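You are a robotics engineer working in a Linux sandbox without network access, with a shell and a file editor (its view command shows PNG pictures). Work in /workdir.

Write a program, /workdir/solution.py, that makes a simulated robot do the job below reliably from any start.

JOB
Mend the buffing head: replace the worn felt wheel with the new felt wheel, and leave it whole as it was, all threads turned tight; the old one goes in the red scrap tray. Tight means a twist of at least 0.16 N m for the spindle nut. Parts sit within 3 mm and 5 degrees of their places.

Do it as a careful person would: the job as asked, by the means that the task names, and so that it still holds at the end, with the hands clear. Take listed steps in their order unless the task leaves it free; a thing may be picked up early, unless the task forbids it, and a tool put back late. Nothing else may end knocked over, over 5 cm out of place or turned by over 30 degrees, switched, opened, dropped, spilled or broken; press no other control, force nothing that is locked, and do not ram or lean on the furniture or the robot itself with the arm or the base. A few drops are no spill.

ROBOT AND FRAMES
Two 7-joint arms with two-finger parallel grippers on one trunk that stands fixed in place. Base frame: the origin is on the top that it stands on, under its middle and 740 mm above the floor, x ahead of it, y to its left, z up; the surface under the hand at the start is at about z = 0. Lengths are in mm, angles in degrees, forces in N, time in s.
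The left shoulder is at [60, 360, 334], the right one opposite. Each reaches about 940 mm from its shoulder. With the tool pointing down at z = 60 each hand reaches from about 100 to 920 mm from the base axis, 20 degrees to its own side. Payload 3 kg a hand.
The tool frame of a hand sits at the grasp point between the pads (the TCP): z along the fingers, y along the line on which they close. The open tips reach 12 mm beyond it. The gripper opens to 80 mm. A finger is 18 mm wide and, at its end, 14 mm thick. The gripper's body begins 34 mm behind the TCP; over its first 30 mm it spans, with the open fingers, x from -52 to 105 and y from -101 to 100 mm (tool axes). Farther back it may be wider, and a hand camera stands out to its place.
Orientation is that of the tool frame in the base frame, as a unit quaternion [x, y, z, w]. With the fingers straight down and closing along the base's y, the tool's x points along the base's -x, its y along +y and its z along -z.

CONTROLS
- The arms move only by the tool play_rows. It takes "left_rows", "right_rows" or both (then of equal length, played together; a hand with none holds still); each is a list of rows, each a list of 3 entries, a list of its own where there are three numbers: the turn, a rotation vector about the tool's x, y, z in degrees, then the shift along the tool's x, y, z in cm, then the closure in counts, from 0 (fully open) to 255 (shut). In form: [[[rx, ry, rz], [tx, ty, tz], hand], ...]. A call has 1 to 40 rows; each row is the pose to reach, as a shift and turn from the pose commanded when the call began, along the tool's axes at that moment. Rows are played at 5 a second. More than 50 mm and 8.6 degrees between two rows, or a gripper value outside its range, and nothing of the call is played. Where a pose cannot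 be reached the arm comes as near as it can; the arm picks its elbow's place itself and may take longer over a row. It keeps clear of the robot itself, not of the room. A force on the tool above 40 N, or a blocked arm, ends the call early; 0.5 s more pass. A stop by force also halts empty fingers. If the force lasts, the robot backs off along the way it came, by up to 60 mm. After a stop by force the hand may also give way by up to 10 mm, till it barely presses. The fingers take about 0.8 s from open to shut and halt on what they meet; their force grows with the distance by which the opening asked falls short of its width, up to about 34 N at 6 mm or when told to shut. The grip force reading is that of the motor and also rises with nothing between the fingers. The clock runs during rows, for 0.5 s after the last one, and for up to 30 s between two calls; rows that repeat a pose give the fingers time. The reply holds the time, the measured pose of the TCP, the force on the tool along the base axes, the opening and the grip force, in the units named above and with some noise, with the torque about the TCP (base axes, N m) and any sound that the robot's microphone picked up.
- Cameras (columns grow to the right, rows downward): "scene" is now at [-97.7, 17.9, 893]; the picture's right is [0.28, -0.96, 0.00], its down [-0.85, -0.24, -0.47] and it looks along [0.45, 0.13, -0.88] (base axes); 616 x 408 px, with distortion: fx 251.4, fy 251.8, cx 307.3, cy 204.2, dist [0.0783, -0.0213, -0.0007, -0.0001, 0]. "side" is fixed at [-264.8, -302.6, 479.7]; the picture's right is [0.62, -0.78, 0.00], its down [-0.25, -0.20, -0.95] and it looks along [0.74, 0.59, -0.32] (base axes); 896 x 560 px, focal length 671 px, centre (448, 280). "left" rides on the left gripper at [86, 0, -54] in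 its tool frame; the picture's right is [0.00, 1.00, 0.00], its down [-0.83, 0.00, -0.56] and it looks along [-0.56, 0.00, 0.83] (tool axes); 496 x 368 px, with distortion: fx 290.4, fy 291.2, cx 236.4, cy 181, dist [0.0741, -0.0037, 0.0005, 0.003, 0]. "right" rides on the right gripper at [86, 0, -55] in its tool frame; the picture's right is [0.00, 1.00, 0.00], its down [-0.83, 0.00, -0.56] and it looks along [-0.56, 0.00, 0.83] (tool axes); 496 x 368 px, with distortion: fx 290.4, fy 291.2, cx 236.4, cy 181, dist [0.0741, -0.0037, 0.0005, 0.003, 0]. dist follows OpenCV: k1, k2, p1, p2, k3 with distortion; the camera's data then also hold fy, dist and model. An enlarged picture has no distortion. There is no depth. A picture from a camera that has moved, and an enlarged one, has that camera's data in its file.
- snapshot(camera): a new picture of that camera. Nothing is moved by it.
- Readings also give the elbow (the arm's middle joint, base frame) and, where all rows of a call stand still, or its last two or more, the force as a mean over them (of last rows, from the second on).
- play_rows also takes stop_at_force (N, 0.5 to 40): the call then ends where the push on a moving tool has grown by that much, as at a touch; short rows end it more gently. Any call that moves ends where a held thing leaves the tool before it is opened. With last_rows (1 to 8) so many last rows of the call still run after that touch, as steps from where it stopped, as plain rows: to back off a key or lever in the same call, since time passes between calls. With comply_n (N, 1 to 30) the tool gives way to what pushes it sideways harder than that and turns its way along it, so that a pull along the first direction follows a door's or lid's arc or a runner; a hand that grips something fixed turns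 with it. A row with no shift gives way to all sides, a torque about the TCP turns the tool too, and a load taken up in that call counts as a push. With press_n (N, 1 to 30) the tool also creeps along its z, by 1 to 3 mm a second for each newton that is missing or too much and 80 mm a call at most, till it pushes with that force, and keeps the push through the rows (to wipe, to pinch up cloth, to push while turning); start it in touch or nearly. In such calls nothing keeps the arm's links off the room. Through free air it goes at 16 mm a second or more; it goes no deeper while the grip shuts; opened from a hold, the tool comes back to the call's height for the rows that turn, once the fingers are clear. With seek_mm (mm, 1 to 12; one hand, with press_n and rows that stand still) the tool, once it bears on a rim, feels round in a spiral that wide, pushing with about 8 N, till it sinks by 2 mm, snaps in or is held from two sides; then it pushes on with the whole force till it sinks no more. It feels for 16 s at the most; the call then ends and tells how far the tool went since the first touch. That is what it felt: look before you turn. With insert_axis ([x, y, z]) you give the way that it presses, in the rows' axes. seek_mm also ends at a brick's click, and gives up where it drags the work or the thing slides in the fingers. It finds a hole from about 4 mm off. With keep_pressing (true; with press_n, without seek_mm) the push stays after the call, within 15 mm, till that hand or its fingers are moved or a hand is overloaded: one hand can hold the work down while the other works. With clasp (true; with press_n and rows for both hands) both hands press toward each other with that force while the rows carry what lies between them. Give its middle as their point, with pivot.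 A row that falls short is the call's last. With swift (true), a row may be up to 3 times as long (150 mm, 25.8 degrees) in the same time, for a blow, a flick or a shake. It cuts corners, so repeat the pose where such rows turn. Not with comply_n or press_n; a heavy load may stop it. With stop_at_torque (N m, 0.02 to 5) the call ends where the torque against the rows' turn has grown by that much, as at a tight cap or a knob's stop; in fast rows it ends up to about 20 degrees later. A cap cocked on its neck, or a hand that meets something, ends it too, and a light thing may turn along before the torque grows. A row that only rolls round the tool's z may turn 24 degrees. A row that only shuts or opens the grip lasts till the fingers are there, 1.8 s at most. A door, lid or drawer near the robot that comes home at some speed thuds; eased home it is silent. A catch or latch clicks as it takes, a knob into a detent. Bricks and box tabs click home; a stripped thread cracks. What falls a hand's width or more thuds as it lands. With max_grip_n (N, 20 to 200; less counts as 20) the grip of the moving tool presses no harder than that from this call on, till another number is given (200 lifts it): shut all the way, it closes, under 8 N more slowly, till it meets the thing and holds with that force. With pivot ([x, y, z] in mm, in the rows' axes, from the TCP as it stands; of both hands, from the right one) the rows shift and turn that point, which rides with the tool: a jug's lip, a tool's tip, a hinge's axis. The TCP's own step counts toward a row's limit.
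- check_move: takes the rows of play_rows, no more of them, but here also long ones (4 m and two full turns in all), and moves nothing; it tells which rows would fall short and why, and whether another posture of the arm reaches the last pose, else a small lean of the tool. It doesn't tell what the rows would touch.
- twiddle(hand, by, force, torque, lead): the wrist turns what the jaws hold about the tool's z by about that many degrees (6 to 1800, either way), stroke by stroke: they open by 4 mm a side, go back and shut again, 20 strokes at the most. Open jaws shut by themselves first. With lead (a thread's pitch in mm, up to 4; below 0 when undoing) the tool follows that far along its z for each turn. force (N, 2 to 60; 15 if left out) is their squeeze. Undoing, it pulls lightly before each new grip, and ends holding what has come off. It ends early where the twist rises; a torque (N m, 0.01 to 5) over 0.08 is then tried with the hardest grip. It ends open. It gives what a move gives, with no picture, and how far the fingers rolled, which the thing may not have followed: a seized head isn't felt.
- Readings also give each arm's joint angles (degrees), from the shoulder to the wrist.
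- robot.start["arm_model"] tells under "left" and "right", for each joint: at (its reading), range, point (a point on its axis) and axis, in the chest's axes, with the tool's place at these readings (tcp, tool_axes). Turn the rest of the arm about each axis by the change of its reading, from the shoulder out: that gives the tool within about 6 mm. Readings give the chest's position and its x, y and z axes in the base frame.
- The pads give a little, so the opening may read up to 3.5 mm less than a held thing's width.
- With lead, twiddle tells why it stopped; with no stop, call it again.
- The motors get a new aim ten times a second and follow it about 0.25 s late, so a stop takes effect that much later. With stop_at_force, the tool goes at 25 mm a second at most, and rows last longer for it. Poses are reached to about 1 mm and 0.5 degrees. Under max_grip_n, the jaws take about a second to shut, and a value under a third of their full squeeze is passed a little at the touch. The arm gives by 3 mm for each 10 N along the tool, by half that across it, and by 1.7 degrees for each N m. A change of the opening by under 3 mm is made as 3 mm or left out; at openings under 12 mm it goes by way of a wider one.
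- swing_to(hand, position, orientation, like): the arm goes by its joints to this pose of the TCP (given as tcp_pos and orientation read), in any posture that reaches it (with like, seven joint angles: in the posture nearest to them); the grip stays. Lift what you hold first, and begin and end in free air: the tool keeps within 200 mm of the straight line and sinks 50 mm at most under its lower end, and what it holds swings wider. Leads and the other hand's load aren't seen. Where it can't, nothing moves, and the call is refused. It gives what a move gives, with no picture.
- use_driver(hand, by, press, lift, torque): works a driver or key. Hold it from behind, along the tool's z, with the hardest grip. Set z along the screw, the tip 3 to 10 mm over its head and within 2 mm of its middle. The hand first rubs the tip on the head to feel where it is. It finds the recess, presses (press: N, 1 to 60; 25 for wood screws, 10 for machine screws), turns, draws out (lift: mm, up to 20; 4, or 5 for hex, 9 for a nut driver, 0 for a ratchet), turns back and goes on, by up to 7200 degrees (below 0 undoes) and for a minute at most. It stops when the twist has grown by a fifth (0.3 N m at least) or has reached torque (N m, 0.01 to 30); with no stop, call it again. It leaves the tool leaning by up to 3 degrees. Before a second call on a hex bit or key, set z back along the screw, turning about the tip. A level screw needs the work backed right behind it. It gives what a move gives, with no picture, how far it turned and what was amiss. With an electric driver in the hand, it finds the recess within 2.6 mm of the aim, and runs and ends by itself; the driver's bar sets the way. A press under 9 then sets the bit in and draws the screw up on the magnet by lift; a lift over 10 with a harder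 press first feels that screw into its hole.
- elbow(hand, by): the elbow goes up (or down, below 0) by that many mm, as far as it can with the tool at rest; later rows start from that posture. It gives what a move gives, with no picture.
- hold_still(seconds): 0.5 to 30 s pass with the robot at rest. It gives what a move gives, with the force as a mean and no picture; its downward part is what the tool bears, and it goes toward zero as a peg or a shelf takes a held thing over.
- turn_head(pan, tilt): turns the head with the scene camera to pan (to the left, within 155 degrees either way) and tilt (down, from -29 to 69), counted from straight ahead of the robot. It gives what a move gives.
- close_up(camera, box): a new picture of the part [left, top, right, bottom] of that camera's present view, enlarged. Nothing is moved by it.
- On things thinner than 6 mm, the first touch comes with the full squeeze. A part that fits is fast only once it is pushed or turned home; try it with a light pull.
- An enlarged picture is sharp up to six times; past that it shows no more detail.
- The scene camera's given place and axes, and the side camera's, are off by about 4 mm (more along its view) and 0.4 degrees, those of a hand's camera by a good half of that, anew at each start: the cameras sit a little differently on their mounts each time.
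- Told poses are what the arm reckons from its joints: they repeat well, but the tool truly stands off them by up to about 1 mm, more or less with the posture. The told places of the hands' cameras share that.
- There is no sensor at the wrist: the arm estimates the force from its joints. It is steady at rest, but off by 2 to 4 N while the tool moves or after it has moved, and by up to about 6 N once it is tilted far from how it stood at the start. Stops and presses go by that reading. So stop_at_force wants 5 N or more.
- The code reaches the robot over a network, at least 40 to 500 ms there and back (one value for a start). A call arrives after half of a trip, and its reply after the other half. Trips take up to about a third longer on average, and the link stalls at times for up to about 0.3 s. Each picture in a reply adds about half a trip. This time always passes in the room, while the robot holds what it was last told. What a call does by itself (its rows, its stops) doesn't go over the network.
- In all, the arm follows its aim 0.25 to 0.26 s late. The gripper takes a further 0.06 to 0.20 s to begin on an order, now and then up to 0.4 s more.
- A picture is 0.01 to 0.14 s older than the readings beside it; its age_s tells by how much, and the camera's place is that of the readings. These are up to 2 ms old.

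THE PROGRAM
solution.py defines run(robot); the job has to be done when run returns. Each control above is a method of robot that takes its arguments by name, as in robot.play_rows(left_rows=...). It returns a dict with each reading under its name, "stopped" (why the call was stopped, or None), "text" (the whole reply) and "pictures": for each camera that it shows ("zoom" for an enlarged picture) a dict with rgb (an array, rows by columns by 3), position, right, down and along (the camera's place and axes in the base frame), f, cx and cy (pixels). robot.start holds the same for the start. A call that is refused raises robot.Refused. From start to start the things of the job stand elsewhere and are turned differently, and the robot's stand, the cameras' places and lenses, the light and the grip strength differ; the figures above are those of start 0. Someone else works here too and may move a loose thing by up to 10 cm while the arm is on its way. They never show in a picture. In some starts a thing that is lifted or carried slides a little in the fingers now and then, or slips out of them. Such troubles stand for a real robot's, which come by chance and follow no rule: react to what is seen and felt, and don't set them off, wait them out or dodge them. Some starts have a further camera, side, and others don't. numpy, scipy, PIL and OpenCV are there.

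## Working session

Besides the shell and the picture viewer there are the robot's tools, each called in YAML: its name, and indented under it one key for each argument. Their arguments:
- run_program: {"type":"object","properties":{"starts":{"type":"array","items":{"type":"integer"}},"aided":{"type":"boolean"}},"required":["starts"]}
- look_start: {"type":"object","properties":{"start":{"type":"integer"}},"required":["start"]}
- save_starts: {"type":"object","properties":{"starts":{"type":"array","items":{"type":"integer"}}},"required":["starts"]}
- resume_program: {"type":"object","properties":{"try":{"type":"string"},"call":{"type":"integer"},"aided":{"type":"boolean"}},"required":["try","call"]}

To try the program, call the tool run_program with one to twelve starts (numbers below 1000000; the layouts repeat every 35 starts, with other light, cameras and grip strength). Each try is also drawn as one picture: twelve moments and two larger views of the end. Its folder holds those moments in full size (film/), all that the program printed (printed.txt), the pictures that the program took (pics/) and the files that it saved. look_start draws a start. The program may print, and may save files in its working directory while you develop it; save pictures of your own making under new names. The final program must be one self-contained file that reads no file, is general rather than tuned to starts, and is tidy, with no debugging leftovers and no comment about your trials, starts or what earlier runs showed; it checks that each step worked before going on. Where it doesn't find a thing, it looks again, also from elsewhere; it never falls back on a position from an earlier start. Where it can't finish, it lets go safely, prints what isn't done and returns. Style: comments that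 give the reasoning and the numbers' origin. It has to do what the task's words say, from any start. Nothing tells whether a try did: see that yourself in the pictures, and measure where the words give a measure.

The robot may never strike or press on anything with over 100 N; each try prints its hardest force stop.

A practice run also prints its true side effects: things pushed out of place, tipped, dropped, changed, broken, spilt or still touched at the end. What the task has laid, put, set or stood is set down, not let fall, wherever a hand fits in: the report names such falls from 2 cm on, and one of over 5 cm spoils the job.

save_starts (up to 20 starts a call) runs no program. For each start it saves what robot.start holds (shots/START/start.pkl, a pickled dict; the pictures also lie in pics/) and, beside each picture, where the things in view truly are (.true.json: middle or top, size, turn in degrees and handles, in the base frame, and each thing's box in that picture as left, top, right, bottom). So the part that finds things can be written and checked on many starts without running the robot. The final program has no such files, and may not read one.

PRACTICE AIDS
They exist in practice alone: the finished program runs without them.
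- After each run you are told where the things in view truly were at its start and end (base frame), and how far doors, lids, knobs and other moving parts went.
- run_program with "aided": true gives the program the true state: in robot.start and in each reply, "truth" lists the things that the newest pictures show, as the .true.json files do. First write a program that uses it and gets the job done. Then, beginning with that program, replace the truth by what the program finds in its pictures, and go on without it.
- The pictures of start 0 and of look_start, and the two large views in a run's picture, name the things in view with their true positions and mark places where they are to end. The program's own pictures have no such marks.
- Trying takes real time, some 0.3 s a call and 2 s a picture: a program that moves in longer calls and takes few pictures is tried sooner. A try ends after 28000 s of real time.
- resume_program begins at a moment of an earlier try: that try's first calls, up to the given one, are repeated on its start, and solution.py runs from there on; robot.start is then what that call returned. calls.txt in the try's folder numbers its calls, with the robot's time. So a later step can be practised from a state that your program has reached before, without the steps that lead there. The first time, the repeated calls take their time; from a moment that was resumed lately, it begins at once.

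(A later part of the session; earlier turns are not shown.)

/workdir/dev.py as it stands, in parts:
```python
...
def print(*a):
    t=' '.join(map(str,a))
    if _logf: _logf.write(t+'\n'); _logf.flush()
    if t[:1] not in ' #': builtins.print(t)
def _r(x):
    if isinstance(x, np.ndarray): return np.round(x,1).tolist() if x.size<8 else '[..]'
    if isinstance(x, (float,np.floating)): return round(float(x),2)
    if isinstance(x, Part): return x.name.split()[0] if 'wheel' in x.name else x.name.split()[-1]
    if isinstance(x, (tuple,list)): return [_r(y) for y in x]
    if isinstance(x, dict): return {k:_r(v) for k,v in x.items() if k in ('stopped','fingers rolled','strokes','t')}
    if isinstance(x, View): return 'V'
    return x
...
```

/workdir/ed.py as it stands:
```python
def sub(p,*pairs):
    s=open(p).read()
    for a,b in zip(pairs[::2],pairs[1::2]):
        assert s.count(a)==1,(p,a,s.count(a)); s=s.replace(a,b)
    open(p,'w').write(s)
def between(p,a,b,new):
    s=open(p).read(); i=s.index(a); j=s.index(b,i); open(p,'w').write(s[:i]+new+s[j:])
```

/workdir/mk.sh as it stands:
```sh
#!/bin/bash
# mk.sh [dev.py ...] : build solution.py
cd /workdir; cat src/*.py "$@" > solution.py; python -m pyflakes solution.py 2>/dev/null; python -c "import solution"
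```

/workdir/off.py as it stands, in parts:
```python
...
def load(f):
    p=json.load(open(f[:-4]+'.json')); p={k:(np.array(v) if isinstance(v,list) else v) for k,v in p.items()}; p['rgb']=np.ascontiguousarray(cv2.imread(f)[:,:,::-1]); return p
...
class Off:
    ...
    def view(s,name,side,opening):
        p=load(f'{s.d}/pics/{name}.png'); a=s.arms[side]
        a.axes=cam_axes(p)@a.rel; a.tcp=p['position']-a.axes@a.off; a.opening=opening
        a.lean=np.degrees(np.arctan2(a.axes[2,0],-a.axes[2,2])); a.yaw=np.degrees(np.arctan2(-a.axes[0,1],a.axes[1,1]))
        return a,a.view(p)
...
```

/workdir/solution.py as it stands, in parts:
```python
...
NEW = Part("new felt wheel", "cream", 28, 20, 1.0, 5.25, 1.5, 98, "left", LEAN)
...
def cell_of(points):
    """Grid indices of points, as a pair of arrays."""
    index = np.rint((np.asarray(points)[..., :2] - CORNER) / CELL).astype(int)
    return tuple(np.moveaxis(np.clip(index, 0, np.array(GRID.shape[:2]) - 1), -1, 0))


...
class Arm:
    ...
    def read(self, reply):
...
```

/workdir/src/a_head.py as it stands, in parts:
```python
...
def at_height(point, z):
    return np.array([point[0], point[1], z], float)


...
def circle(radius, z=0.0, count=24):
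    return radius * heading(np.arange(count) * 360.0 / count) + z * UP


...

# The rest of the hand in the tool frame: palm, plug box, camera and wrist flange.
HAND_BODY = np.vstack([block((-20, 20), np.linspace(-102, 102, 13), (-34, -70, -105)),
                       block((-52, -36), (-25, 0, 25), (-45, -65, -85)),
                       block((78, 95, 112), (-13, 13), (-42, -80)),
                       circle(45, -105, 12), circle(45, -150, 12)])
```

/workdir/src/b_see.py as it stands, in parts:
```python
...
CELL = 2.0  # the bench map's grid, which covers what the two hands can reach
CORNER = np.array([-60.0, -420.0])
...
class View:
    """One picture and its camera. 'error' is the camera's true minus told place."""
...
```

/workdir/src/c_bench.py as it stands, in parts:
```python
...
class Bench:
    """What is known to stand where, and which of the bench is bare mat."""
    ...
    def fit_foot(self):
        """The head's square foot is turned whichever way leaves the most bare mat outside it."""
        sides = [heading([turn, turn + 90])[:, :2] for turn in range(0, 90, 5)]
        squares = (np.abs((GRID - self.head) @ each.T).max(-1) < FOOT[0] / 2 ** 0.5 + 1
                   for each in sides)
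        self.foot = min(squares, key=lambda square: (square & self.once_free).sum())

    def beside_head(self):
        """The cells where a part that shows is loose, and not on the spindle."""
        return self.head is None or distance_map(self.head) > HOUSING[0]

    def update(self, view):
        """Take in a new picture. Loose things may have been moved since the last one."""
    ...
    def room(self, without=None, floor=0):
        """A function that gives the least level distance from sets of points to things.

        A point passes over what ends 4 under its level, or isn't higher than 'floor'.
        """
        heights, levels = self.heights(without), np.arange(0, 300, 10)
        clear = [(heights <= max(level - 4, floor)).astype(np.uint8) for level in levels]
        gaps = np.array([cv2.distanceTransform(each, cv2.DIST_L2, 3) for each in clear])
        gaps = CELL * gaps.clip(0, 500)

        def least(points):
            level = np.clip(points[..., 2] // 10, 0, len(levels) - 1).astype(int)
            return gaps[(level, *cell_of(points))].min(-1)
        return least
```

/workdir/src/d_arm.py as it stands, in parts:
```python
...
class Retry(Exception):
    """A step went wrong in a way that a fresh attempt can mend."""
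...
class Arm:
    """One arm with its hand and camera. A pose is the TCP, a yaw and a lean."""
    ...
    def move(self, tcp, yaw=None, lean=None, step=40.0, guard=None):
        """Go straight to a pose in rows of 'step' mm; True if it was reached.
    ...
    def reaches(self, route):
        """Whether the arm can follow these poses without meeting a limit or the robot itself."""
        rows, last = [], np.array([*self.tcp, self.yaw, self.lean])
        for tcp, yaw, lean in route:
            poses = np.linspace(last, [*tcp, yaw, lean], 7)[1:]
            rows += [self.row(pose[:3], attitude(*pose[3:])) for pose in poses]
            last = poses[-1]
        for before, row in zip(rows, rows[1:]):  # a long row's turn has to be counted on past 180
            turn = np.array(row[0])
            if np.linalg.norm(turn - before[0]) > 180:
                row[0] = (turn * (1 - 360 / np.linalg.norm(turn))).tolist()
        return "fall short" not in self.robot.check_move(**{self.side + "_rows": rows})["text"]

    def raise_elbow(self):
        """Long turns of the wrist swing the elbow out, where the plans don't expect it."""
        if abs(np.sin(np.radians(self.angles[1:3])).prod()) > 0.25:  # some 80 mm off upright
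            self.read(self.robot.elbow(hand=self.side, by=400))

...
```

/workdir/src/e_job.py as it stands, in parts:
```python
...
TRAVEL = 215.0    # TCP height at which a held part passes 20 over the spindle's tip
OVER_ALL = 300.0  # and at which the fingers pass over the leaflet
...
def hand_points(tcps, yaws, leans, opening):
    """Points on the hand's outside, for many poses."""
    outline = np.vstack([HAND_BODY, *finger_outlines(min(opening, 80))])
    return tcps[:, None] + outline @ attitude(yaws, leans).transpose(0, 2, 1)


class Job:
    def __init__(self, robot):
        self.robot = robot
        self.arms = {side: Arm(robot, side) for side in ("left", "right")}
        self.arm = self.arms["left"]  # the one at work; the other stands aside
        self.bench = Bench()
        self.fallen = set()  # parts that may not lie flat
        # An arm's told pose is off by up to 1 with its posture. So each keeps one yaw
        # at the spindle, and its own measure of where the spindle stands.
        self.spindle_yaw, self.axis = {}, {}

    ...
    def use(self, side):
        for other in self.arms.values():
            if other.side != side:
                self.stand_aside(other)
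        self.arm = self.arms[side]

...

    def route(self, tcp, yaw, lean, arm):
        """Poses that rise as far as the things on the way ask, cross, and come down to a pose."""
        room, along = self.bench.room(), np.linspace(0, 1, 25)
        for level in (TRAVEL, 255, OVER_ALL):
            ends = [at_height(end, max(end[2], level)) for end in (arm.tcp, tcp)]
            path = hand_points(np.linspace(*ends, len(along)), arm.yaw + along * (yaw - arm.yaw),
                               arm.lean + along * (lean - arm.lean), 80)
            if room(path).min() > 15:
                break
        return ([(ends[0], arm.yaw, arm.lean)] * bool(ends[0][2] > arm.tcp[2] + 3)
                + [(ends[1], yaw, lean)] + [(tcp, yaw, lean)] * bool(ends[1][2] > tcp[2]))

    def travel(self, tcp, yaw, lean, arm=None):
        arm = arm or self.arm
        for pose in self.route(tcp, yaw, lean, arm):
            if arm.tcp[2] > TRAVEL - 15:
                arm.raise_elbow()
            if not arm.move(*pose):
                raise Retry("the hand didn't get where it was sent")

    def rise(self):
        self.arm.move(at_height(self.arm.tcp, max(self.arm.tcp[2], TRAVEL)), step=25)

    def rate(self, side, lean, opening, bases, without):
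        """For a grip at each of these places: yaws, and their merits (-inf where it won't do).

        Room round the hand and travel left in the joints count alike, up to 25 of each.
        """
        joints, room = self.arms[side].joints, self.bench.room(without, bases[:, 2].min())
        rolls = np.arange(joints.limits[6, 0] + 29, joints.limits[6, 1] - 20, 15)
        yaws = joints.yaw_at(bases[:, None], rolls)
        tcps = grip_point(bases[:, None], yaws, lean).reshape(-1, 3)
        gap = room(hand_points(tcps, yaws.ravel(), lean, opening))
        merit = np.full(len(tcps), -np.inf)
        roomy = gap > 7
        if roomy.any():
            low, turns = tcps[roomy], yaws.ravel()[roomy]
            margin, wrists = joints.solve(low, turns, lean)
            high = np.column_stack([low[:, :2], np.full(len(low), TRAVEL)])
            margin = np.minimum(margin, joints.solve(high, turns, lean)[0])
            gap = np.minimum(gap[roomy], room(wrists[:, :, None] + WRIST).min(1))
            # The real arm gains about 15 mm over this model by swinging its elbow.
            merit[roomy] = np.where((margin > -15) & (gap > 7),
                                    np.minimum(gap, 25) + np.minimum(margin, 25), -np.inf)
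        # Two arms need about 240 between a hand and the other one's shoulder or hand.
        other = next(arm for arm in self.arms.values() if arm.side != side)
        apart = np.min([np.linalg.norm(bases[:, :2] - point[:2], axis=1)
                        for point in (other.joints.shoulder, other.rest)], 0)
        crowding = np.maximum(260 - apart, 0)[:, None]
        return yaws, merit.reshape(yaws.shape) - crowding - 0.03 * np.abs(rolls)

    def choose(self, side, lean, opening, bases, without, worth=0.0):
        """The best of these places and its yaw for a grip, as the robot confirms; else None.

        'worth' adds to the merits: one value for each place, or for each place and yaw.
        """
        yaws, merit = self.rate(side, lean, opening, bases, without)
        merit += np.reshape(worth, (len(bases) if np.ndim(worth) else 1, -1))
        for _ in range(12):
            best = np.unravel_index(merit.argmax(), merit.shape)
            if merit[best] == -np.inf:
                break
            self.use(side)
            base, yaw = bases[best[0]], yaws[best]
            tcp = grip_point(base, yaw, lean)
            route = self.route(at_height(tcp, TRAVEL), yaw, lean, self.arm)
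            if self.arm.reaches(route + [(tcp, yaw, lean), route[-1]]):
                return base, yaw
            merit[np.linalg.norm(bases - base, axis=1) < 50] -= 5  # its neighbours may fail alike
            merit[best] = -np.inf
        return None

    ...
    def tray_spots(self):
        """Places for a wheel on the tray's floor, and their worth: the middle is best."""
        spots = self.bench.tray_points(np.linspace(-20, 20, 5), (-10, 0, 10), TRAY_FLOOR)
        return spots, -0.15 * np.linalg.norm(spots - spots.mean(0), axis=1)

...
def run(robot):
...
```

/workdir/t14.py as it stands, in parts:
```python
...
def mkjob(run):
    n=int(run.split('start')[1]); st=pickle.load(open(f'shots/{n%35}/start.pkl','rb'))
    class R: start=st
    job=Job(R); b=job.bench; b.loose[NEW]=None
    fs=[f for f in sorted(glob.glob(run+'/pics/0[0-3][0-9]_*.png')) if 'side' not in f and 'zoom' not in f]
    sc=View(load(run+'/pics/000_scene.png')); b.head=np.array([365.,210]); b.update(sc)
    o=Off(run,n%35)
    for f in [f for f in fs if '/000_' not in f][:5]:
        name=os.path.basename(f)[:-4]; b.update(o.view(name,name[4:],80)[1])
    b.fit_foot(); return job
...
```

View /workdir/v/top.png

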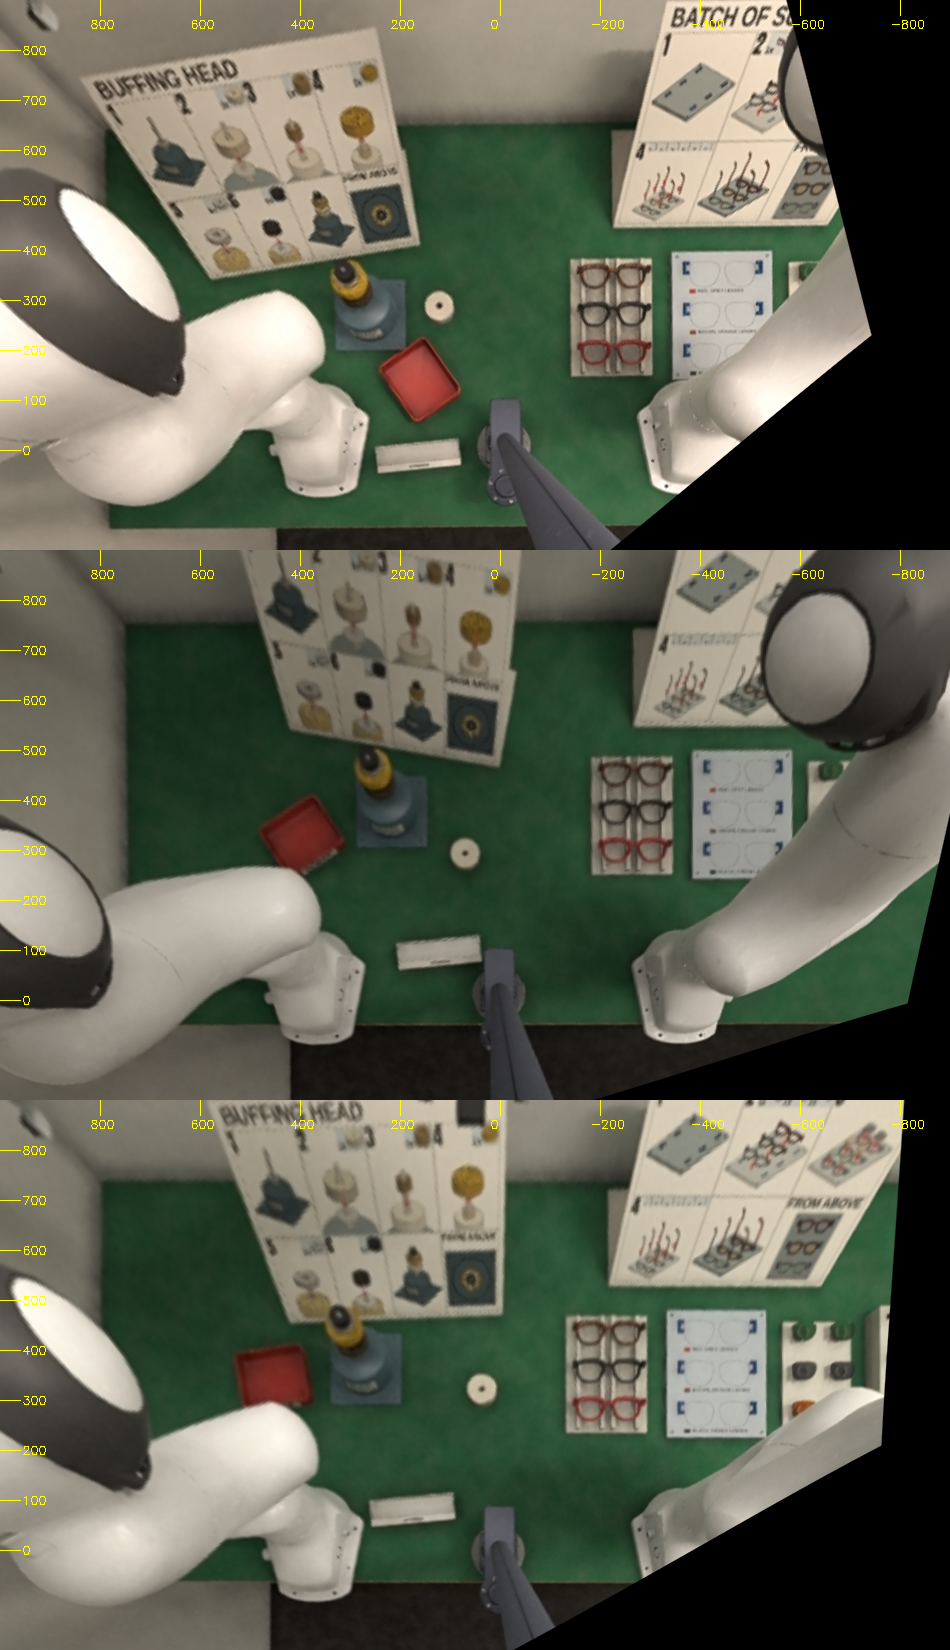

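View /workdir/start0/pics/000_side.png

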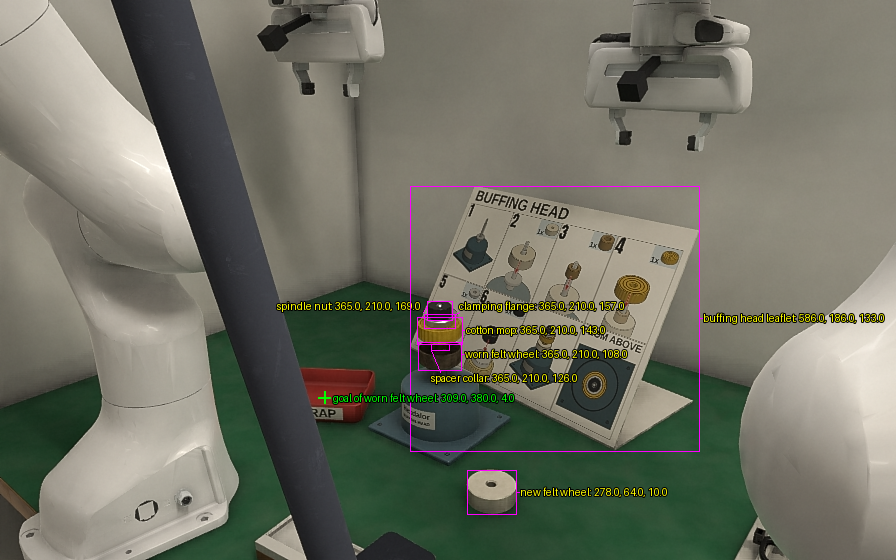

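```bash
cd /workdir && grep -l "didn't get where" runs/*/printed.txt runs/*/log.txt 2>/dev/null; grep -h -i "blocked" runs/*/log.txt | cut -c1-260 | sort | uniq -c | sort -rn | head -8
cat > t25.py <<'E'
from off import *
for s in sorted(os.listdir('shots'),key=int):
    st=pickle.load(open(f'shots/{s}/start.pkl','rb'))
    b=Bench(); b.update(View(st['pictures']['scene']))
    r=[]
    for n in (5,20,40):
        r.append((CORNER+CELL*np.array([np.flatnonzero(b.once_free.sum(1-a)>n).max(initial=0) for a in (0,1)])).tolist())
    print(s,int(s)%35,r)
E
python t25.py; cat off.py
```

```text
runs/013_start1/printed.txt
runs/013_start17/printed.txt
runs/013_start28/printed.txt
runs/013_start3/printed.txt
runs/017_start864/printed.txt
runs/017_start900/printed.txt
runs/019_start644/printed.txt
runs/019_start900/printed.txt
runs/028_start66342/printed.txt
runs/017_start864/log.txt
runs/017_start900/log.txt
runs/019_start644/log.txt
runs/019_start900/log.txt
0 0 [[754.0, 744.0], [754.0, 744.0], [752.0, 744.0]]
1 1 [[756.0, 742.0], [756.0, 742.0], [756.0, 740.0]]
2 2 [[736.0, 744.0], [736.0, 742.0], [734.0, 742.0]]
3 3 [[752.0, 744.0], [752.0, 744.0], [750.0, 744.0]]
4 4 [[728.0, 728.0], [728.0, 726.0], [726.0, 726.0]]
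5 5 [[744.0, 732.0], [744.0, 732.0], [742.0, 732.0]]
6 6 [[752.0, 734.0], [750.0, 732.0], [750.0, 732.0]]
7 7 [[738.0, 738.0], [736.0, 738.0], [736.0, 736.0]]
8 8 [[752.0, 740.0], [750.0, 740.0], [750.0, 740.0]]
9 9 [[738.0, 736.0], [738.0, 736.0], [736.0, 736.0]]
10 10 [[736.0, 754.0], [736.0, 752.0], [736.0, 752.0]]
11 11 [[736.0, 738.0], [734.0, 736.0], [734.0, 736.0]]
12 12 [[726.0, 740.0], [726.0, 738.0], [724.0, 738.0]]
13 13 [[734.0, 738.0], [734.0, 736.0], [732.0, 736.0]]
14 14 [[750.0, 736.0], [750.0, 734.0], [748.0, 734.0]]
15 15 [[744.0, 732.0], [744.0, 732.0], [744.0, 730.0]]
16 16 [[736.0, 746.0], [734.0, 746.0], [734.0, 744.0]]
17 17 [[652.0, 758.0], [650.0, 758.0], [650.0, 758.0]]
18 18 [[730.0, 744.0], [728.0, 742.0], [728.0, 742.0]]
19 19 [[740.0, 744.0], [738.0, 744.0], [738.0, 742.0]]
20 20 [[758.0, 736.0], [756.0, 736.0], [756.0, 736.0]]
21 21 [[736.0, 758.0], [734.0, 758.0], [734.0, 758.0]]
22 22 [[736.0, 736.0], [736.0, 734.0], [734.0, 734.0]]
23 23 [[736.0, 736.0], [734.0, 736.0], [734.0, 734.0]]
24 24 [[754.0, 754.0], [752.0, 754.0], [750.0, 752.0]]
25 25 [[738.0, 730.0], [736.0, 728.0], [736.0, 728.0]]
26 26 [[738.0, 750.0], [738.0, 748.0], [736.0, 748.0]]
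27 27 [[740.0, 750.0], [738.0, 750.0], [738.0, 748.0]]
28 28 [[736.0, 740.0], [736.0, 740.0], [736.0, 740.0]]
29 29 [[746.0, 744.0], [746.0, 744.0], [746.0, 744.0]]
30 30 [[740.0, 758.0], [738.0, 758.0], [738.0, 758.0]]
31 31 [[740.0, 730.0], [740.0, 730.0], [738.0, 730.0]]
32 32 [[732.0, 732.0], [732.0, 732.0], [730.0, 730.0]]
33 33 [[744.0, 744.0], [744.0, 744.0], [742.0, 742.0]]
34 34 [[730.0, 734.0], [728.0, 734.0], [728.0, 732.0]]
100 30 [[754.0, 758.0], [754.0, 758.0], [752.0, 758.0]]
217 7 [[742.0, 736.0], [742.0, 734.0], [742.0, 732.0]]
338 23 [[734.0, 746.0], [734.0, 746.0], [734.0, 746.0]]
459 4 [[740.0, 734.0], [740.0, 734.0], [738.0, 734.0]]
571 11 [[750.0, 728.0], [750.0, 728.0], [748.0, 728.0]]
692 27 [[736.0, 736.0], [736.0, 736.0], [734.0, 734.0]]
813 8 [[740.0, 746.0], [738.0, 746.0], [738.0, 744.0]]
934 24 [[740.0, 732.0], [738.0, 732.0], [738.0, 730.0]]
1055 5 [[734.0, 744.0], [734.0, 744.0], [732.0, 742.0]]
1176 21 [[748.0, 758.0], [748.0, 758.0], [746.0, 758.0]]
1297 2 [[742.0, 726.0], [740.0, 724.0], [740.0, 724.0]]
1418 18 [[750.0, 752.0], [750.0, 750.0], [748.0, 750.0]]
2539 19 [[748.0, 734.0], [748.0, 732.0], [746.0, 732.0]]
3660 20 [[748.0, 736.0], [746.0, 736.0], [746.0, 734.0]]
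4781 21 [[738.0, 758.0], [738.0, 758.0], [738.0, 758.0]]
5902 22 [[736.0, 740.0], [734.0, 740.0], [734.0, 738.0]]
7023 23 [[750.0, 742.0], [748.0, 738.0], [748.0, 738.0]]
8144 24 [[750.0, 732.0], [750.0, 730.0], [748.0, 730.0]]
9265 25 [[746.0, 738.0], [744.0, 738.0], [744.0, 736.0]]
10386 26 [[746.0, 738.0], [744.0, 738.0], [744.0, 738.0]]
# offline helpers: rebuild views from a run's pictures
import json,glob,os,sys,pickle,re
exec(''.join(open(f).read() for f in sorted(glob.glob('/workdir/src/*.py'))))
def load(f):
    p=json.load(open(f[:-4]+'.json')); p={k:(np.array(v) if isinstance(v,list) else v) for k,v in p.items()}; p['rgb']=np.ascontiguousarray(cv2.imread(f)[:,:,::-1]); return p
PARTS={'nut':NUT,'flange':FLANGE,'mop':MOP,'collar':COLLAR,'worn':WORN,'new':NEW}
def cam_axes(p): return np.array([p['right'],p['down'],p['along']]).T
class Off:
    def __init__(s,run,start):
        s.d=run; st=pickle.load(open(f'/workdir/shots/{start}/start.pkl','rb')); s.arms={}
        class R: pass
        r=R(); r.start=st
        for side in('left','right'):
            a=Arm(r,side); p=st['pictures'][side]
            a.rel=cam_axes(p).T@a.axes; a.off=a.axes.T@(p['position']-a.tcp); s.arms[side]=a
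    def view(s,name,side,opening):
        p=load(f'{s.d}/pics/{name}.png'); a=s.arms[side]
        a.axes=cam_axes(p)@a.rel; a.tcp=p['position']-a.axes@a.off; a.opening=opening
        a.lean=np.degrees(np.arctan2(a.axes[2,0],-a.axes[2,2])); a.yaw=np.degrees(np.arctan2(-a.axes[0,1],a.axes[1,1]))
        return a,a.view(p)
def draw(view,curves,scale=2,gamma=.6):
    im=cv2.resize((255*(view.rgb/255)**gamma).astype(np.uint8)[:,:,::-1],None,fx=scale,fy=scale,interpolation=cv2.INTER_CUBIC)
    for P,c in curves:
        for u,v in (view.pixels(P)+.5)*scale-.5: cv2.circle(im,(int(u*16),int(v*16)),24,c,-1,cv2.LINE_AA,4)
    return im
def rings(view,part,top,pitch=0,axis=UP):
    return top+Rotation.from_rotvec(pitch*axis,degrees=True).apply(visible_edges(part,view.eye-top)[0])
```

```bash
cd /workdir && for r in 017_start864 017_start900 019_start644 019_start900; do echo "== $r"; grep -B4 "didn't get where" runs/$r/log.txt | cut -c1-250 | head -12; done; cat dev.py | head -50
```

```text
== 017_start864
   #40   r move [167.0, 131.0, 225.0] -> err [-0.8, -0.5, -0.4] yaw 0.5 lean 34.9 F [2.3, -1.3, -0.8] w 80.1  [26, 11, 42, 126, 28, 63, 52]
   #41 look: tray [[287.0, 384.6], 65.43] {'new': [262.3, 57.1, 0.0]}
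      #42 TEXT right hand out of reach, approached as far as the arm can: row 3 (row 3: the arm would meet the other arm; short by 24.0 mm and 0.0 degrees)
   #42   r move [167.0, 231.0, 225.0] -> err [0.3, -23.9, 0.1] yaw -0.1 lean 35.0 F [0.2, -1.9, 0.5] w 80.1 SHORT [33, 24, 40, 112, 20, 63, 61]
retry the hand didn't get where it was sent
== 017_start900
   #97 look: tray [[331.2, 449.7], 74.48] {'new': [211.0, -53.2, 0.0]}
DROP spacer collar 2 ([142.0, 342.0, 12.0], 90, 179.0)
      #98 TEXT left hand out of reach, approached as far as the arm can: row 7 (row 7: the arm would meet the robot's body; short by 28.0 mm and 0.0 degrees)
   #98   l move [152.0, 292.0, 225.0] -> err [25.0, 3.8, 10.9] yaw -0.0 lean 35.0 F [0.2, 2.0, -0.9] w 79.9 SHORT [-2, -54, 20, 174, 19, 94, 0]
retry the hand didn't get where it was sent
      #99 TEXT left hand out of reach, approached as far as the arm can: row 1
      #100 TEXT left hand out of reach, approached as far as the arm can: row 1 (row 1: the arm would meet the robot's body; short by 33.0 mm and 0.0 degrees)
   #100   l move [152.0, 392.0, 225.0] -> err [25.1, -96.2, 10.8] yaw -0.2 lean 35.0 F [0.0, 2.0, -0.7] w 79.9 SHORT [-2, -54, 20, 174, 19, 94, 0]
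retry the hand didn't get where it was sent
== 019_start644
   #251   r move [348.1, 109.6, 330.0] -> err [0.8, 0.6, -0.2] yaw 0.1 lean 34.9 F [1.5, 1.2, -0.9] w 71.4  [11, 19, 43, 100, 15, 87, 52]
   #252 look: tray [[314.9, 394.6], 99.46] {'nut': [226.5, 134.0, 0.0], 'flange': [181.7, 17.5, 0.0], 'mop': [539.6, -156.2, 0.0], 'collar': [465.8, 420.4, 0.0], 'worn': [324.2, 410.3, 4.0], 'new': [307.2, 109.8, 0.0]}
   #253 STRAY new 1.01 at [307.2, 109.2, 10.0] axis [0.0, 0.0, 1.0] free True | truth ([310.0, 109.0, 10.0], 0)
   #254   r move [390.0, -489.9, 400.0] -> err [-1.8, -1.4, -4.5] yaw -0.2 lean 0.0 F [-1.6, 2.0, -0.7] w 71.4 SHORT [-17, -37, -4, 144, -2, 73, -20]
new felt wheel: the hand didn't get where it was sent; trying again
== 019_start900
   #169 STRAY collar 0.94 at [419.2, 116.1, 12.9] axis [-0.2, 0.4, 0.9] free True | truth ([417.0, 117.0, 8.0], 0)
#169 t=475 look_from ['right', [457.4, 116.7]]
   #170   l move [390.0, 490.0, 400.0] -> err [1.9, -0.9, 0.9] yaw -0.5 lean 0.5 F [1.5, -0.9, -1.4] w 75.6  [-9, -37, -10, 143, -6, 74, -16]
   #171   r move [457.4, 116.7, 330.0] -> err [4.2, -0.3, -4.1] yaw -0.2 lean 34.8 F [-0.3, 1.4, -1.1] w 71.0 SHORT [29, 32, 18, 75, 15, 99, 46]
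spacer collar: the hand didn't get where it was sent; trying again


# ===== development logging (not part of the final program) =====
import functools, time as _t, builtins
_logf=open('log.txt','w') if __name__!='solution' or not __import__('os').path.exists('/workdir/mk.sh') or __import__('os').getcwd()!='/workdir' else None
def print(*a):
    t=' '.join(map(str,a))
    if _logf: _logf.write(t+'\n'); _logf.flush()
    if t[:1] not in ' #': builtins.print(t)
def _r(x):
    if isinstance(x, np.ndarray): return np.round(x,1).tolist() if x.size<8 else '[..]'
    if isinstance(x, (float,np.floating)): return round(float(x),2)
    if isinstance(x, Part): return x.name.split()[0] if 'wheel' in x.name else x.name.split()[-1]
    if isinstance(x, (tuple,list)): return [_r(y) for y in x]
    if isinstance(x, dict): return {k:_r(v) for k,v in x.items() if k in ('stopped','fingers rolled','strokes','t')}
    if isinstance(x, View): return 'V'
    return x
_st={'n':0,'t':0,'truth':None,'pic':None}
class _Robot:
    def __init__(s,r): s._r=r; s.start=r.start; s.Refused=r.Refused
    def __getattr__(s,k):
        f=getattr(s._r,k)
        def g(**kw):
            rep=f(**kw); _st['n']+=1; _st['t']=rep.get('t',_st['t'])
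            if rep.get('pictures'):
                _st['truth']=rep.get('truth'); _st['pic']=_st['n']
            if rep.get('stopped'): print('      #%d STOP %s'%(_st['n'],rep['stopped'][:150]))
            for l in rep['text'].split('\n'):
                if l!='every row is in reach' and any(w in l for w in('sound','heard','reach','short')) and not l.startswith('stopped'): print('      #%d TEXT %s'%(_st['n'],l[:200]))
            return rep
        return g
def _tr(name):
    for x in _st['truth'] or []:
        if x['name']==name: return (x.get('centre'),x.get('tilt'))
    return ''
def _wrap(cls,name,post=None,pre=False):
    f=getattr(cls,name)
    @functools.wraps(f)
    def g(s,*a,**k):
        if pre: print('#%d t=%.0f %s %s'%(_st['n'],_st['t'],name,_r(a)))
        r=f(s,*a,**k)
        if post: print('   #%d %s'%(_st['n'],post(s,r,a,k)))
        return r
    setattr(cls,name,g)
_wrap(Arm,'move',lambda s,r,a,k:'  %s move %s -> err %s yaw %.1f lean %.1f F %s w %.1f %s %s'%(s.side[0],_r(a[0]),_r(s.tcp-a[0]),s.yaw,s.lean,_r(s.force),s.opening,'' if r else 'SHORT',np.round(s.angles).astype(int).tolist() if 'step' not in k else ''))
_wrap(Job,'choose',lambda s,r,a,k:'choose %s -> %s'%(_r(a[:3]),_r(r)))
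_wrap(Arm,'grip',lambda s,r,a,k:'grip w %.1f F %s tcp %s'%(s.opening,_r(s.force),_r(s.tcp)))
_wrap(Arm,'twiddle',lambda s,r,a,k:'twiddle %s %s tcp %s w %.1f J %s'%(k,_r(r),_r(s.tcp),s.opening,np.round(s.angles).astype(int).tolist()))
_wrap(Job,'look',lambda s,r,a,k:'look: tray %s %s'%(_r(s.bench.tray),{_r(p):_r(b) for p,b in s.bench.loose.items()}))
for _n in('take_off','put_on','put_in_tray','park','pick','scrap','thread','tighten','unscrew','free_hand','look_from','slide','search','regrip','drag','grab','fetch','set_down'): _wrap(Job,_n,pre=True)
```

```bash
cd /workdir && cp -r src old/src_ctx5_before_wall && cat > e1.py <<'E'
from ed import *
sub('src/a_head.py',
'''# The rest of the hand in the tool frame: palm, plug box, camera and wrist flange.
''','''# The rest of the hand in the tool frame: palm, plug box, camera, and the wrist in line behind it.
''',
'''                       circle(45, -105, 12), circle(45, -150, 12)])''',
'''                       *[circle(45, z, 12) for z in (-105, -150, -215, -285)]])''')
sub('src/c_bench.py',
'''    def beside_head(self):''',
'''    def walls(self):
        """The x and y to stay short of: the mat ends at a wall ahead and at one on the left.

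        A row of the grid counts if 40 of it are mat. Pictures place the edge within about 17.
        """
        last = [np.flatnonzero(self.once_free.sum(along) > 20).max(initial=0) for along in (1, 0)]
        return CORNER + CELL * np.array(last) - 25

    def back_from_walls(self, points):
        """The least level shift that takes all these points clear of the walls."""
        return at_height(np.minimum(self.walls() - points.reshape(-1, 3).max(0)[:2], 0), 0)

    def beside_head(self):''',
'''        A point passes over what ends 4 under its level, or isn't higher than 'floor'.
        """
        heights, levels = self.heights(without), np.arange(0, 300, 10)
''','''        A point passes over what ends 4 under its level, or isn't higher than 'floor'.
        None passes a wall.
        """
        heights, walls, levels = self.heights(without), self.walls(), np.arange(0, 300, 10)
''',
'''            return gaps[(level, *cell_of(points))].min(-1)''',
'''            to_walls = (walls - points[..., :2]).min(-1)
            return np.minimum(gaps[(level, *cell_of(points))], to_walls).min(-1)''')
sub('src/d_arm.py','np.linspace(last, [*tcp, yaw, lean], 7)[1:]','np.linspace(last, [*tcp, yaw, lean], 6)[1:]')
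between('src/e_job.py','    def route(self','    def rise(self','''    def route(self, tcp, yaw, lean, arm):
        """Poses that rise as far as the things on the way ask, cross, and come down to a pose.

        A leaning wrist swings wide as it turns, so the crossing may keep back from a wall.
        """
        room, angles = self.bench.room(), np.linspace([arm.yaw, arm.lean], [yaw, lean], 25)
        for level in (TRAVEL, 255, OVER_ALL):
            start, end = (at_height(each, max(each[2], level)) for each in (arm.tcp, tcp))
            path = hand_points(np.linspace(start, end, len(angles)), *angles.T, 80)
            back = self.bench.back_from_walls(path)
            if room(path + back).min() > 15:
                break
        out = [start] * bool(start[2] > arm.tcp[2] + 3) + [start + back] * bool(back.any())
        down = [end + back] + [end] * bool(back.any()) + [tcp] * bool(end[2] > tcp[2])
        return [(each, *angles[0]) for each in out] + [(each, yaw, lean) for each in down]

    def travel(self, tcp, yaw, lean, arm=None):
        arm = arm or self.arm
        for pose in self.route(tcp, yaw, lean, arm):
            if arm.tcp[2] > TRAVEL - 15:
                arm.raise_elbow()
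            before = arm.tcp, arm.yaw, arm.lean
            if not arm.move(*pose):
                self.shunned.append(arm.tcp)
                arm.move(*before)  # the way that it came is known to be free
                raise Retry("the hand didn't get where it was sent")

''')
sub('src/e_job.py',
'''        self.fallen = set()  # parts that may not lie flat
''','''        self.fallen = set()  # parts that may not lie flat
        self.shunned = []    # places where a hand was held up on its way
''',
'''                        for point in (other.joints.shoulder, other.rest)], 0)''',
'''                        for point in (other.joints.shoulder, other.rest, *self.shunned)], 0)''',
'''        self.use(side)
        self.travel(at_height(xy, 330), 0, 35)
''','''        self.use(side)
        tcp = at_height(xy, 330)
        self.travel(tcp + self.bench.back_from_walls(hand_points(tcp[None], [0], 35, 80)), 0, 35)
''')
E
python e1.py && ./mk.sh && awk 'length>100' solution.py && git diff --no-index --stat old/src_ctx4 src | tail -6
```

```text
bash: git: command not found
```

```bash
cd /workdir && cat > e2.py <<'E'
from ed import *
sub('src/c_bench.py',
'''        """The least level shift that takes all these points clear of the walls."""
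        return at_height(np.minimum(self.walls() - points.reshape(-1, 3).max(0)[:2], 0), 0)
''','''        """The level shift that takes these points clear of the walls, if they are over by 3."""
        over = points.reshape(-1, 3).max(0)[:2] - self.walls()
        return at_height(-over * (over > 3), 0)
''')
between('src/e_job.py','''        apart = np.min([np.linalg.norm(bases[:, :2] - point[:2], axis=1)''','''        return yaws, merit.reshape''','''        keep_off = [(other.joints.shoulder, 260), (other.rest, 260)]
        keep_off += [(point, 100) for point in self.shunned]
        crowding = np.max([radius - np.linalg.norm(bases[:, :2] - point[:2], axis=1)
                           for point, radius in keep_off], 0).clip(0)[:, None]
''')
E
python e2.py && ./mk.sh && awk 'length>100' solution.py
cat > t26.py <<'E'
# old vs new planner at spindle / tray / new wheel
import sys,glob,os,pickle,json
from multiprocessing import Pool
import numpy as np, cv2
cv2.setNumThreads(1)
def env(src):
    g={}; t=open('off.py').read().replace('/workdir/src/',src); exec(t,g); return g
E={k:env(v) for k,v in (('old','/workdir/old/src_ctx4/'),('new','/workdir/src/'))}
def one(run):
    n=int(run.split('start')[1]); out=[]
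    for k,g in E.items():
        st=pickle.load(open(f'shots/{n%35}/start.pkl','rb'))
        class R: start=st
        job=g['Job'](R); b=job.bench; NEW=g['NEW']; b.loose[NEW]=None
        b.head=np.array({17:[265.,260],21:[365.,260],30:[365.,260]}.get(n%35,[365.,210]))
        b.update(g['View'](g['load'](run+'/pics/000_scene.png')))
        fs=[f for f in sorted(glob.glob(run+'/pics/0[0-3][0-9]_*.png')) if 'side' not in f and 'zoom' not in f and '/000_' not in f]
        o=g['Off'](run,n%35)
        for f in fs[:3]:
            name=os.path.basename(f)[:-4]; b.update(o.view(name,name[4:],80)[1])
        b.fit_foot(); r=[]
        def best(*a):
            y,m=job.rate(*a); i=np.unravel_index(m.argmax(),m.shape); return '%4.0f/%4.0f/%2d'%(y[i],m[i],(m>-np.inf).sum())
        at=g['at_height']
        r.append(best('left',38,76,at(b.head,98)[None],g['STACK'])); r.append(best('right',0,78,at(b.head,134)[None],g['STACK']))
        r.append(best('left',38,76,b.loose[NEW][None],NEW))
        r.append(best('left',28,76,job.tray_spots()[0]+[0,0,3],None) if b.tray is not None else '')
        out.append('%2d %s %s %s'%(n%35,k,' | '.join(r), b.walls() if k=='new' else ''))
    return out
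runs={}
for r in sorted(glob.glob('runs/02[178]_*')): runs[int(r.split('start')[1])%35]=r
for a,b in Pool(2).map(one,[runs[k] for k in sorted(runs)]):
    print(b if a[7:].strip()==b[7:].split('[')[0].strip() else a+'\n'+b+' *')
E
time python t26.py
```

```text
 0 old  -26/  50/17 |   62/  50/19 |  -54/  50/14 |   21/  21/ 4 
 0 new  -26/  50/17 |   62/  50/19 |  -54/  50/13 |   21/  21/ 4 [723. 717.] *
 1 new  -26/  50/17 |   62/  50/19 |  -59/  50/18 |  -12/  11/ 2 [725. 719.]
 2 new  -26/  50/17 |   62/  50/19 | -147/  47/ 6 |  -13/  25/ 2 [717. 715.]
 3 new  -26/  50/17 |   62/  50/19 |  -95/  24/ 4 |   11/  34/ 4 [711. 711.]
 4 old  -26/  50/17 |   62/  50/19 |  -85/  49/14 |  -34/  13/ 4 
 4 new  -26/  50/17 |   62/  50/19 |  -85/  49/13 |  -34/  13/ 4 [717. 711.] *
 5 new  -26/  50/17 |   62/  50/19 | -133/  47/ 7 |   11/  30/ 4 [725. 713.]
 6 new  -26/  50/17 |   62/  50/19 |  -60/  50/18 |  -32/  18/ 3 [733. 729.]
 7 old  -26/  50/17 |   62/  50/19 |  -59/  50/ 9 |  -25/  17/ 4 
 7 new  -26/  50/17 |   62/  50/19 |  -59/  50/ 8 |  -25/  17/ 4 [729. 719.] *
 8 new  -26/  50/17 |   62/  50/19 |  -55/  50/17 |    2/  21/ 2 [719. 715.]
 9 new  -26/  50/17 |   62/  50/19 |  -45/  50/10 |    1/  35/ 4 [715. 725.]
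10 new  -26/  50/17 |   62/  50/19 |  -73/  49/ 9 |  -21/  26/ 4 [727. 725.]
11 new  -26/  50/17 |   62/  50/19 |  -49/  50/15 |   17/  35/ 4 [721. 707.]
12 new  -26/  50/17 |   62/  50/19 |  -73/  49/ 8 |   23/  29/ 4 [729. 715.]
13 new  -26/  50/17 |   62/  50/19 |  -57/  50/16 |    6/  35/ 4 [711. 727.]
14 old  -26/  50/17 |   62/  50/19 |  -26/  49/17 |   11/  25/ 4 
14 new  -41/  50/17 |   62/  50/19 |  -26/  49/14 |   11/  25/ 4 [723. 715.] *
15 new  -26/  50/17 |   62/  50/19 |  -79/  49/ 7 |   -9/  32/ 4 [725. 721.]
16 new  -26/  50/17 |   62/  50/19 |  -93/  49/10 |   -7/  31/ 1 [721. 707.]
17 new  -26/  38/11 |   72/  18/19 |  -63/  50/ 6 |  -68/  15/ 1 [613. 733.]
18 old  -26/  50/17 |   62/  50/19 |  -54/  50/14 |   -4/  29/ 6 
18 new  -26/  50/17 |   62/  50/19 |  -54/  50/13 |   -4/  29/ 6 [715. 717.] *
19 new  -26/  50/17 |   62/  50/19 |  -50/  50/11 |   27/  36/ 4 [713. 717.]
20 old  -26/  50/17 |   62/  50/19 |  -83/  49/11 |   12/  35/ 4 
20 new  -26/  50/17 |   62/  50/19 |  -83/  49/10 |   12/  35/ 4 [713. 721.] *
21 old  -18/  50/15 |   64/  21/19 |  -52/  50/17 |   -1/  30/ 4 
21 new  -33/  50/15 |   64/  21/19 |  -52/  50/17 |   -1/  30/ 4 [717. 733.] *
22 old  -26/  50/17 |   62/  50/19 |  -22/  33/ 4 |    2/  34/ 4 
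22 new  -26/  50/17 |   62/  50/19 |  -22/  24/ 1 |    2/  34/ 4 [713. 709.] *
23 new  -26/  50/17 |   62/  50/19 |  -50/  50/11 |    3/  20/ 2 [707. 715.]
24 new  -26/  50/17 |   62/  50/19 |  -56/  50/16 |  -10/  19/ 4 [735. 709.]
25 old  -26/  50/17 |   62/  50/19 |  -70/  50/17 |  -35/  20/ 1 
25 new  -26/  50/17 |   62/  50/19 |  -85/  50/17 |  -35/  20/ 1 [733. 731.] *
26 new  -26/  50/17 |   62/  50/19 | -103/  48/ 4 |    9/  34/ 4 [733. 717.]
27 new  -26/  50/17 |   62/  50/19 |  -54/  50/17 |   29/  17/ 3 [717. 713.]
28 new  -26/  50/17 |   62/  50/19 |  -55/  50/18 |  -29/  14/ 4 [727. 715.]
29 old  -26/  50/17 |   62/  50/19 |  -51/  50/13 |    6/  24/ 4 
29 new  -26/  50/17 |   62/  50/19 |  -51/  50/12 |    6/  24/ 4 [719. 715.] *
30 old  -18/  50/15 |   64/  21/19 |  -59/  50/ 8 |  -22/  20/ 4 
30 new  -48/  49/15 |   64/  21/19 |  -59/  50/ 8 |  -22/  20/ 4 [715. 733.] *
31 old  -26/  50/17 |   62/  50/19 |  -63/  50/ 8 |   -6/  20/ 3 
31 new  -41/  49/17 |   62/  50/19 |  -63/  50/ 8 |   -6/  20/ 3 [711. 705.] *
32 new  -26/  50/17 |   62/  50/19 |  -37/  49/ 7 |   17/  29/ 3 [717. 711.]
33 new  -26/  50/17 |   62/  50/19 |  -48/  50/15 |  -25/  15/ 4 [717. 715.]
34 old  -26/  50/17 |   62/  50/19 |  -47/  50/18 |  -12/  20/ 3 
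34 new  -26/  50/17 |   62/  50/19 |  -47/  50/16 |  -12/  20/ 3 [717. 709.] *
real	1m18.350s
user	2m7.908s
sys	0m6.933s
```

```bash
cd /workdir && time python t16.py | grep -v ' OK ' ; sed -n 50,80p dev.py; cat hook1.py
```

```text
572 spindl STUCK [[60, 100]]
644 spacer STUCK [[52, -87]]
644 spacer STUCK [[43, 84]]
789 worn f STUCK [[45, 113]]
789 spacer STUCK [[45, 55]]
789 spacer STUCK [[-63, 17]]
864 worn f long [[16, 120], ([16, 160], 0, 0), ([-4, 126], 20, 1), ([16, 160], 20, 1), ([-4, 126], 20, 1), ([16, 160], 20, 1), ([-4, 126], 20, 1)]
900 spacer STUCK [[27, 68]]
936 spacer STUCK [[52, -87]]
for _n in('take_off','put_on','put_in_tray','park','pick','scrap','thread','tighten','unscrew','free_hand','look_from','slide','search','regrip','drag','grab','fetch','set_down'): _wrap(Job,_n,pre=True)
_wrap(Bench,'stray',lambda s,r,a,k:'STRAY %s %.2f at %s axis %s free %s | truth %s'%(_r(a[1]),r.match,_r(r.middle),_r(r.axis),r.free,_tr(a[1].name)))
_fit=fit_rings
def fit_rings(view,part,top,shifts,*a):
    r=_fit(view,part,top,shifts,*a)
    print('   #%d FIT %s dof%d from %s -> %s pitch %.1f contrast %.2f shows %s | truth %s'%(_st['n'],_r(part),len(shifts),_r(top),_r(r[0]),r[1],r[2],Job.shows(None,view,part,r[0]),_tr(part.name)))
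    return r
_run=run
def run(robot):
    _run(_Robot(robot))
    print('END t=%.0f calls=%d'%(_st['t'],_st['n']))

# ===== experiment: let go in mid-carry now and then, to practise the recovery =====
_play=Arm.play; _drops={'n':0,'rng':None,'job':None}
_init=Job.__init__
def _i(s,robot):
    _init(s,robot); _drops['job']=s; _drops['rng']=np.random.default_rng(int(abs(robot.start['pictures']['scene']['position'][0])*1000))
Job.__init__=_i
def _p(s,rows,**k):
    job,rng=_drops['job'],_drops['rng']
    if s.load and not k and s.tcp[2]>195 and _drops['n']<3:
        P=np.array([s.tcp+s.axes@np.array(r[1])*10 for r in rows]); d=np.linalg.norm(P[:,:2]-job.bench.head,axis=1)
        ok=[i for i in range(len(rows)-1) if 55<d[i]<135 and P[i,2]>195]
        if ok and np.linalg.norm(P[-1,:2]-P[0,:2])>60 and rng.random()<0.33:
            i=rng.choice(ok); rows=[list(r) for r in rows[:i+3]]
            for r in rows[i:]: r[2]=0
            _drops['n']+=1; print('FORCED DROP',s.load.name,'at',_r(P[i]),'call',_st['n'])
    return _play(s,rows,**k)
Arm.play=_p
real	1m50.582s
user	2m46.814s
sys	0m36.458s
```

```bash
cd /workdir && cat > wl.py <<'E'

# ===== experiment: how near the hand comes to the walls =====
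_mx={'v':np.array([-1e9,-1e9]),'job':None}
_play2=Arm.play; _init2=Job.__init__
def _i2(s,robot):
    _init2(s,robot); _mx['job']=s
Job.__init__=_i2
def _p2(s,rows,**k):
    for r in rows:
        P=(s.tcp+s.axes@np.array(r[1])*10)+HAND_BODY@(s.axes@Rotation.from_rotvec(r[0],degrees=True).as_matrix()).T
        _mx['v']=np.maximum(_mx['v'],P.max(0)[:2])
    return _play2(s,rows,**k)
Arm.play=_p2
_bfw=Bench.back_from_walls
def _b(s,p):
    r=_bfw(s,p)
    if r.any(): print('   BACK',_r(r))
    return r
Bench.back_from_walls=_b
_run2=run
def run(robot):
    _run2(robot); print('REACHED',_r(_mx['v']),'walls',_r(_mx['job'].bench.walls()))
E
./mk.sh dev.py wl.py
```

```text
(no output)
```

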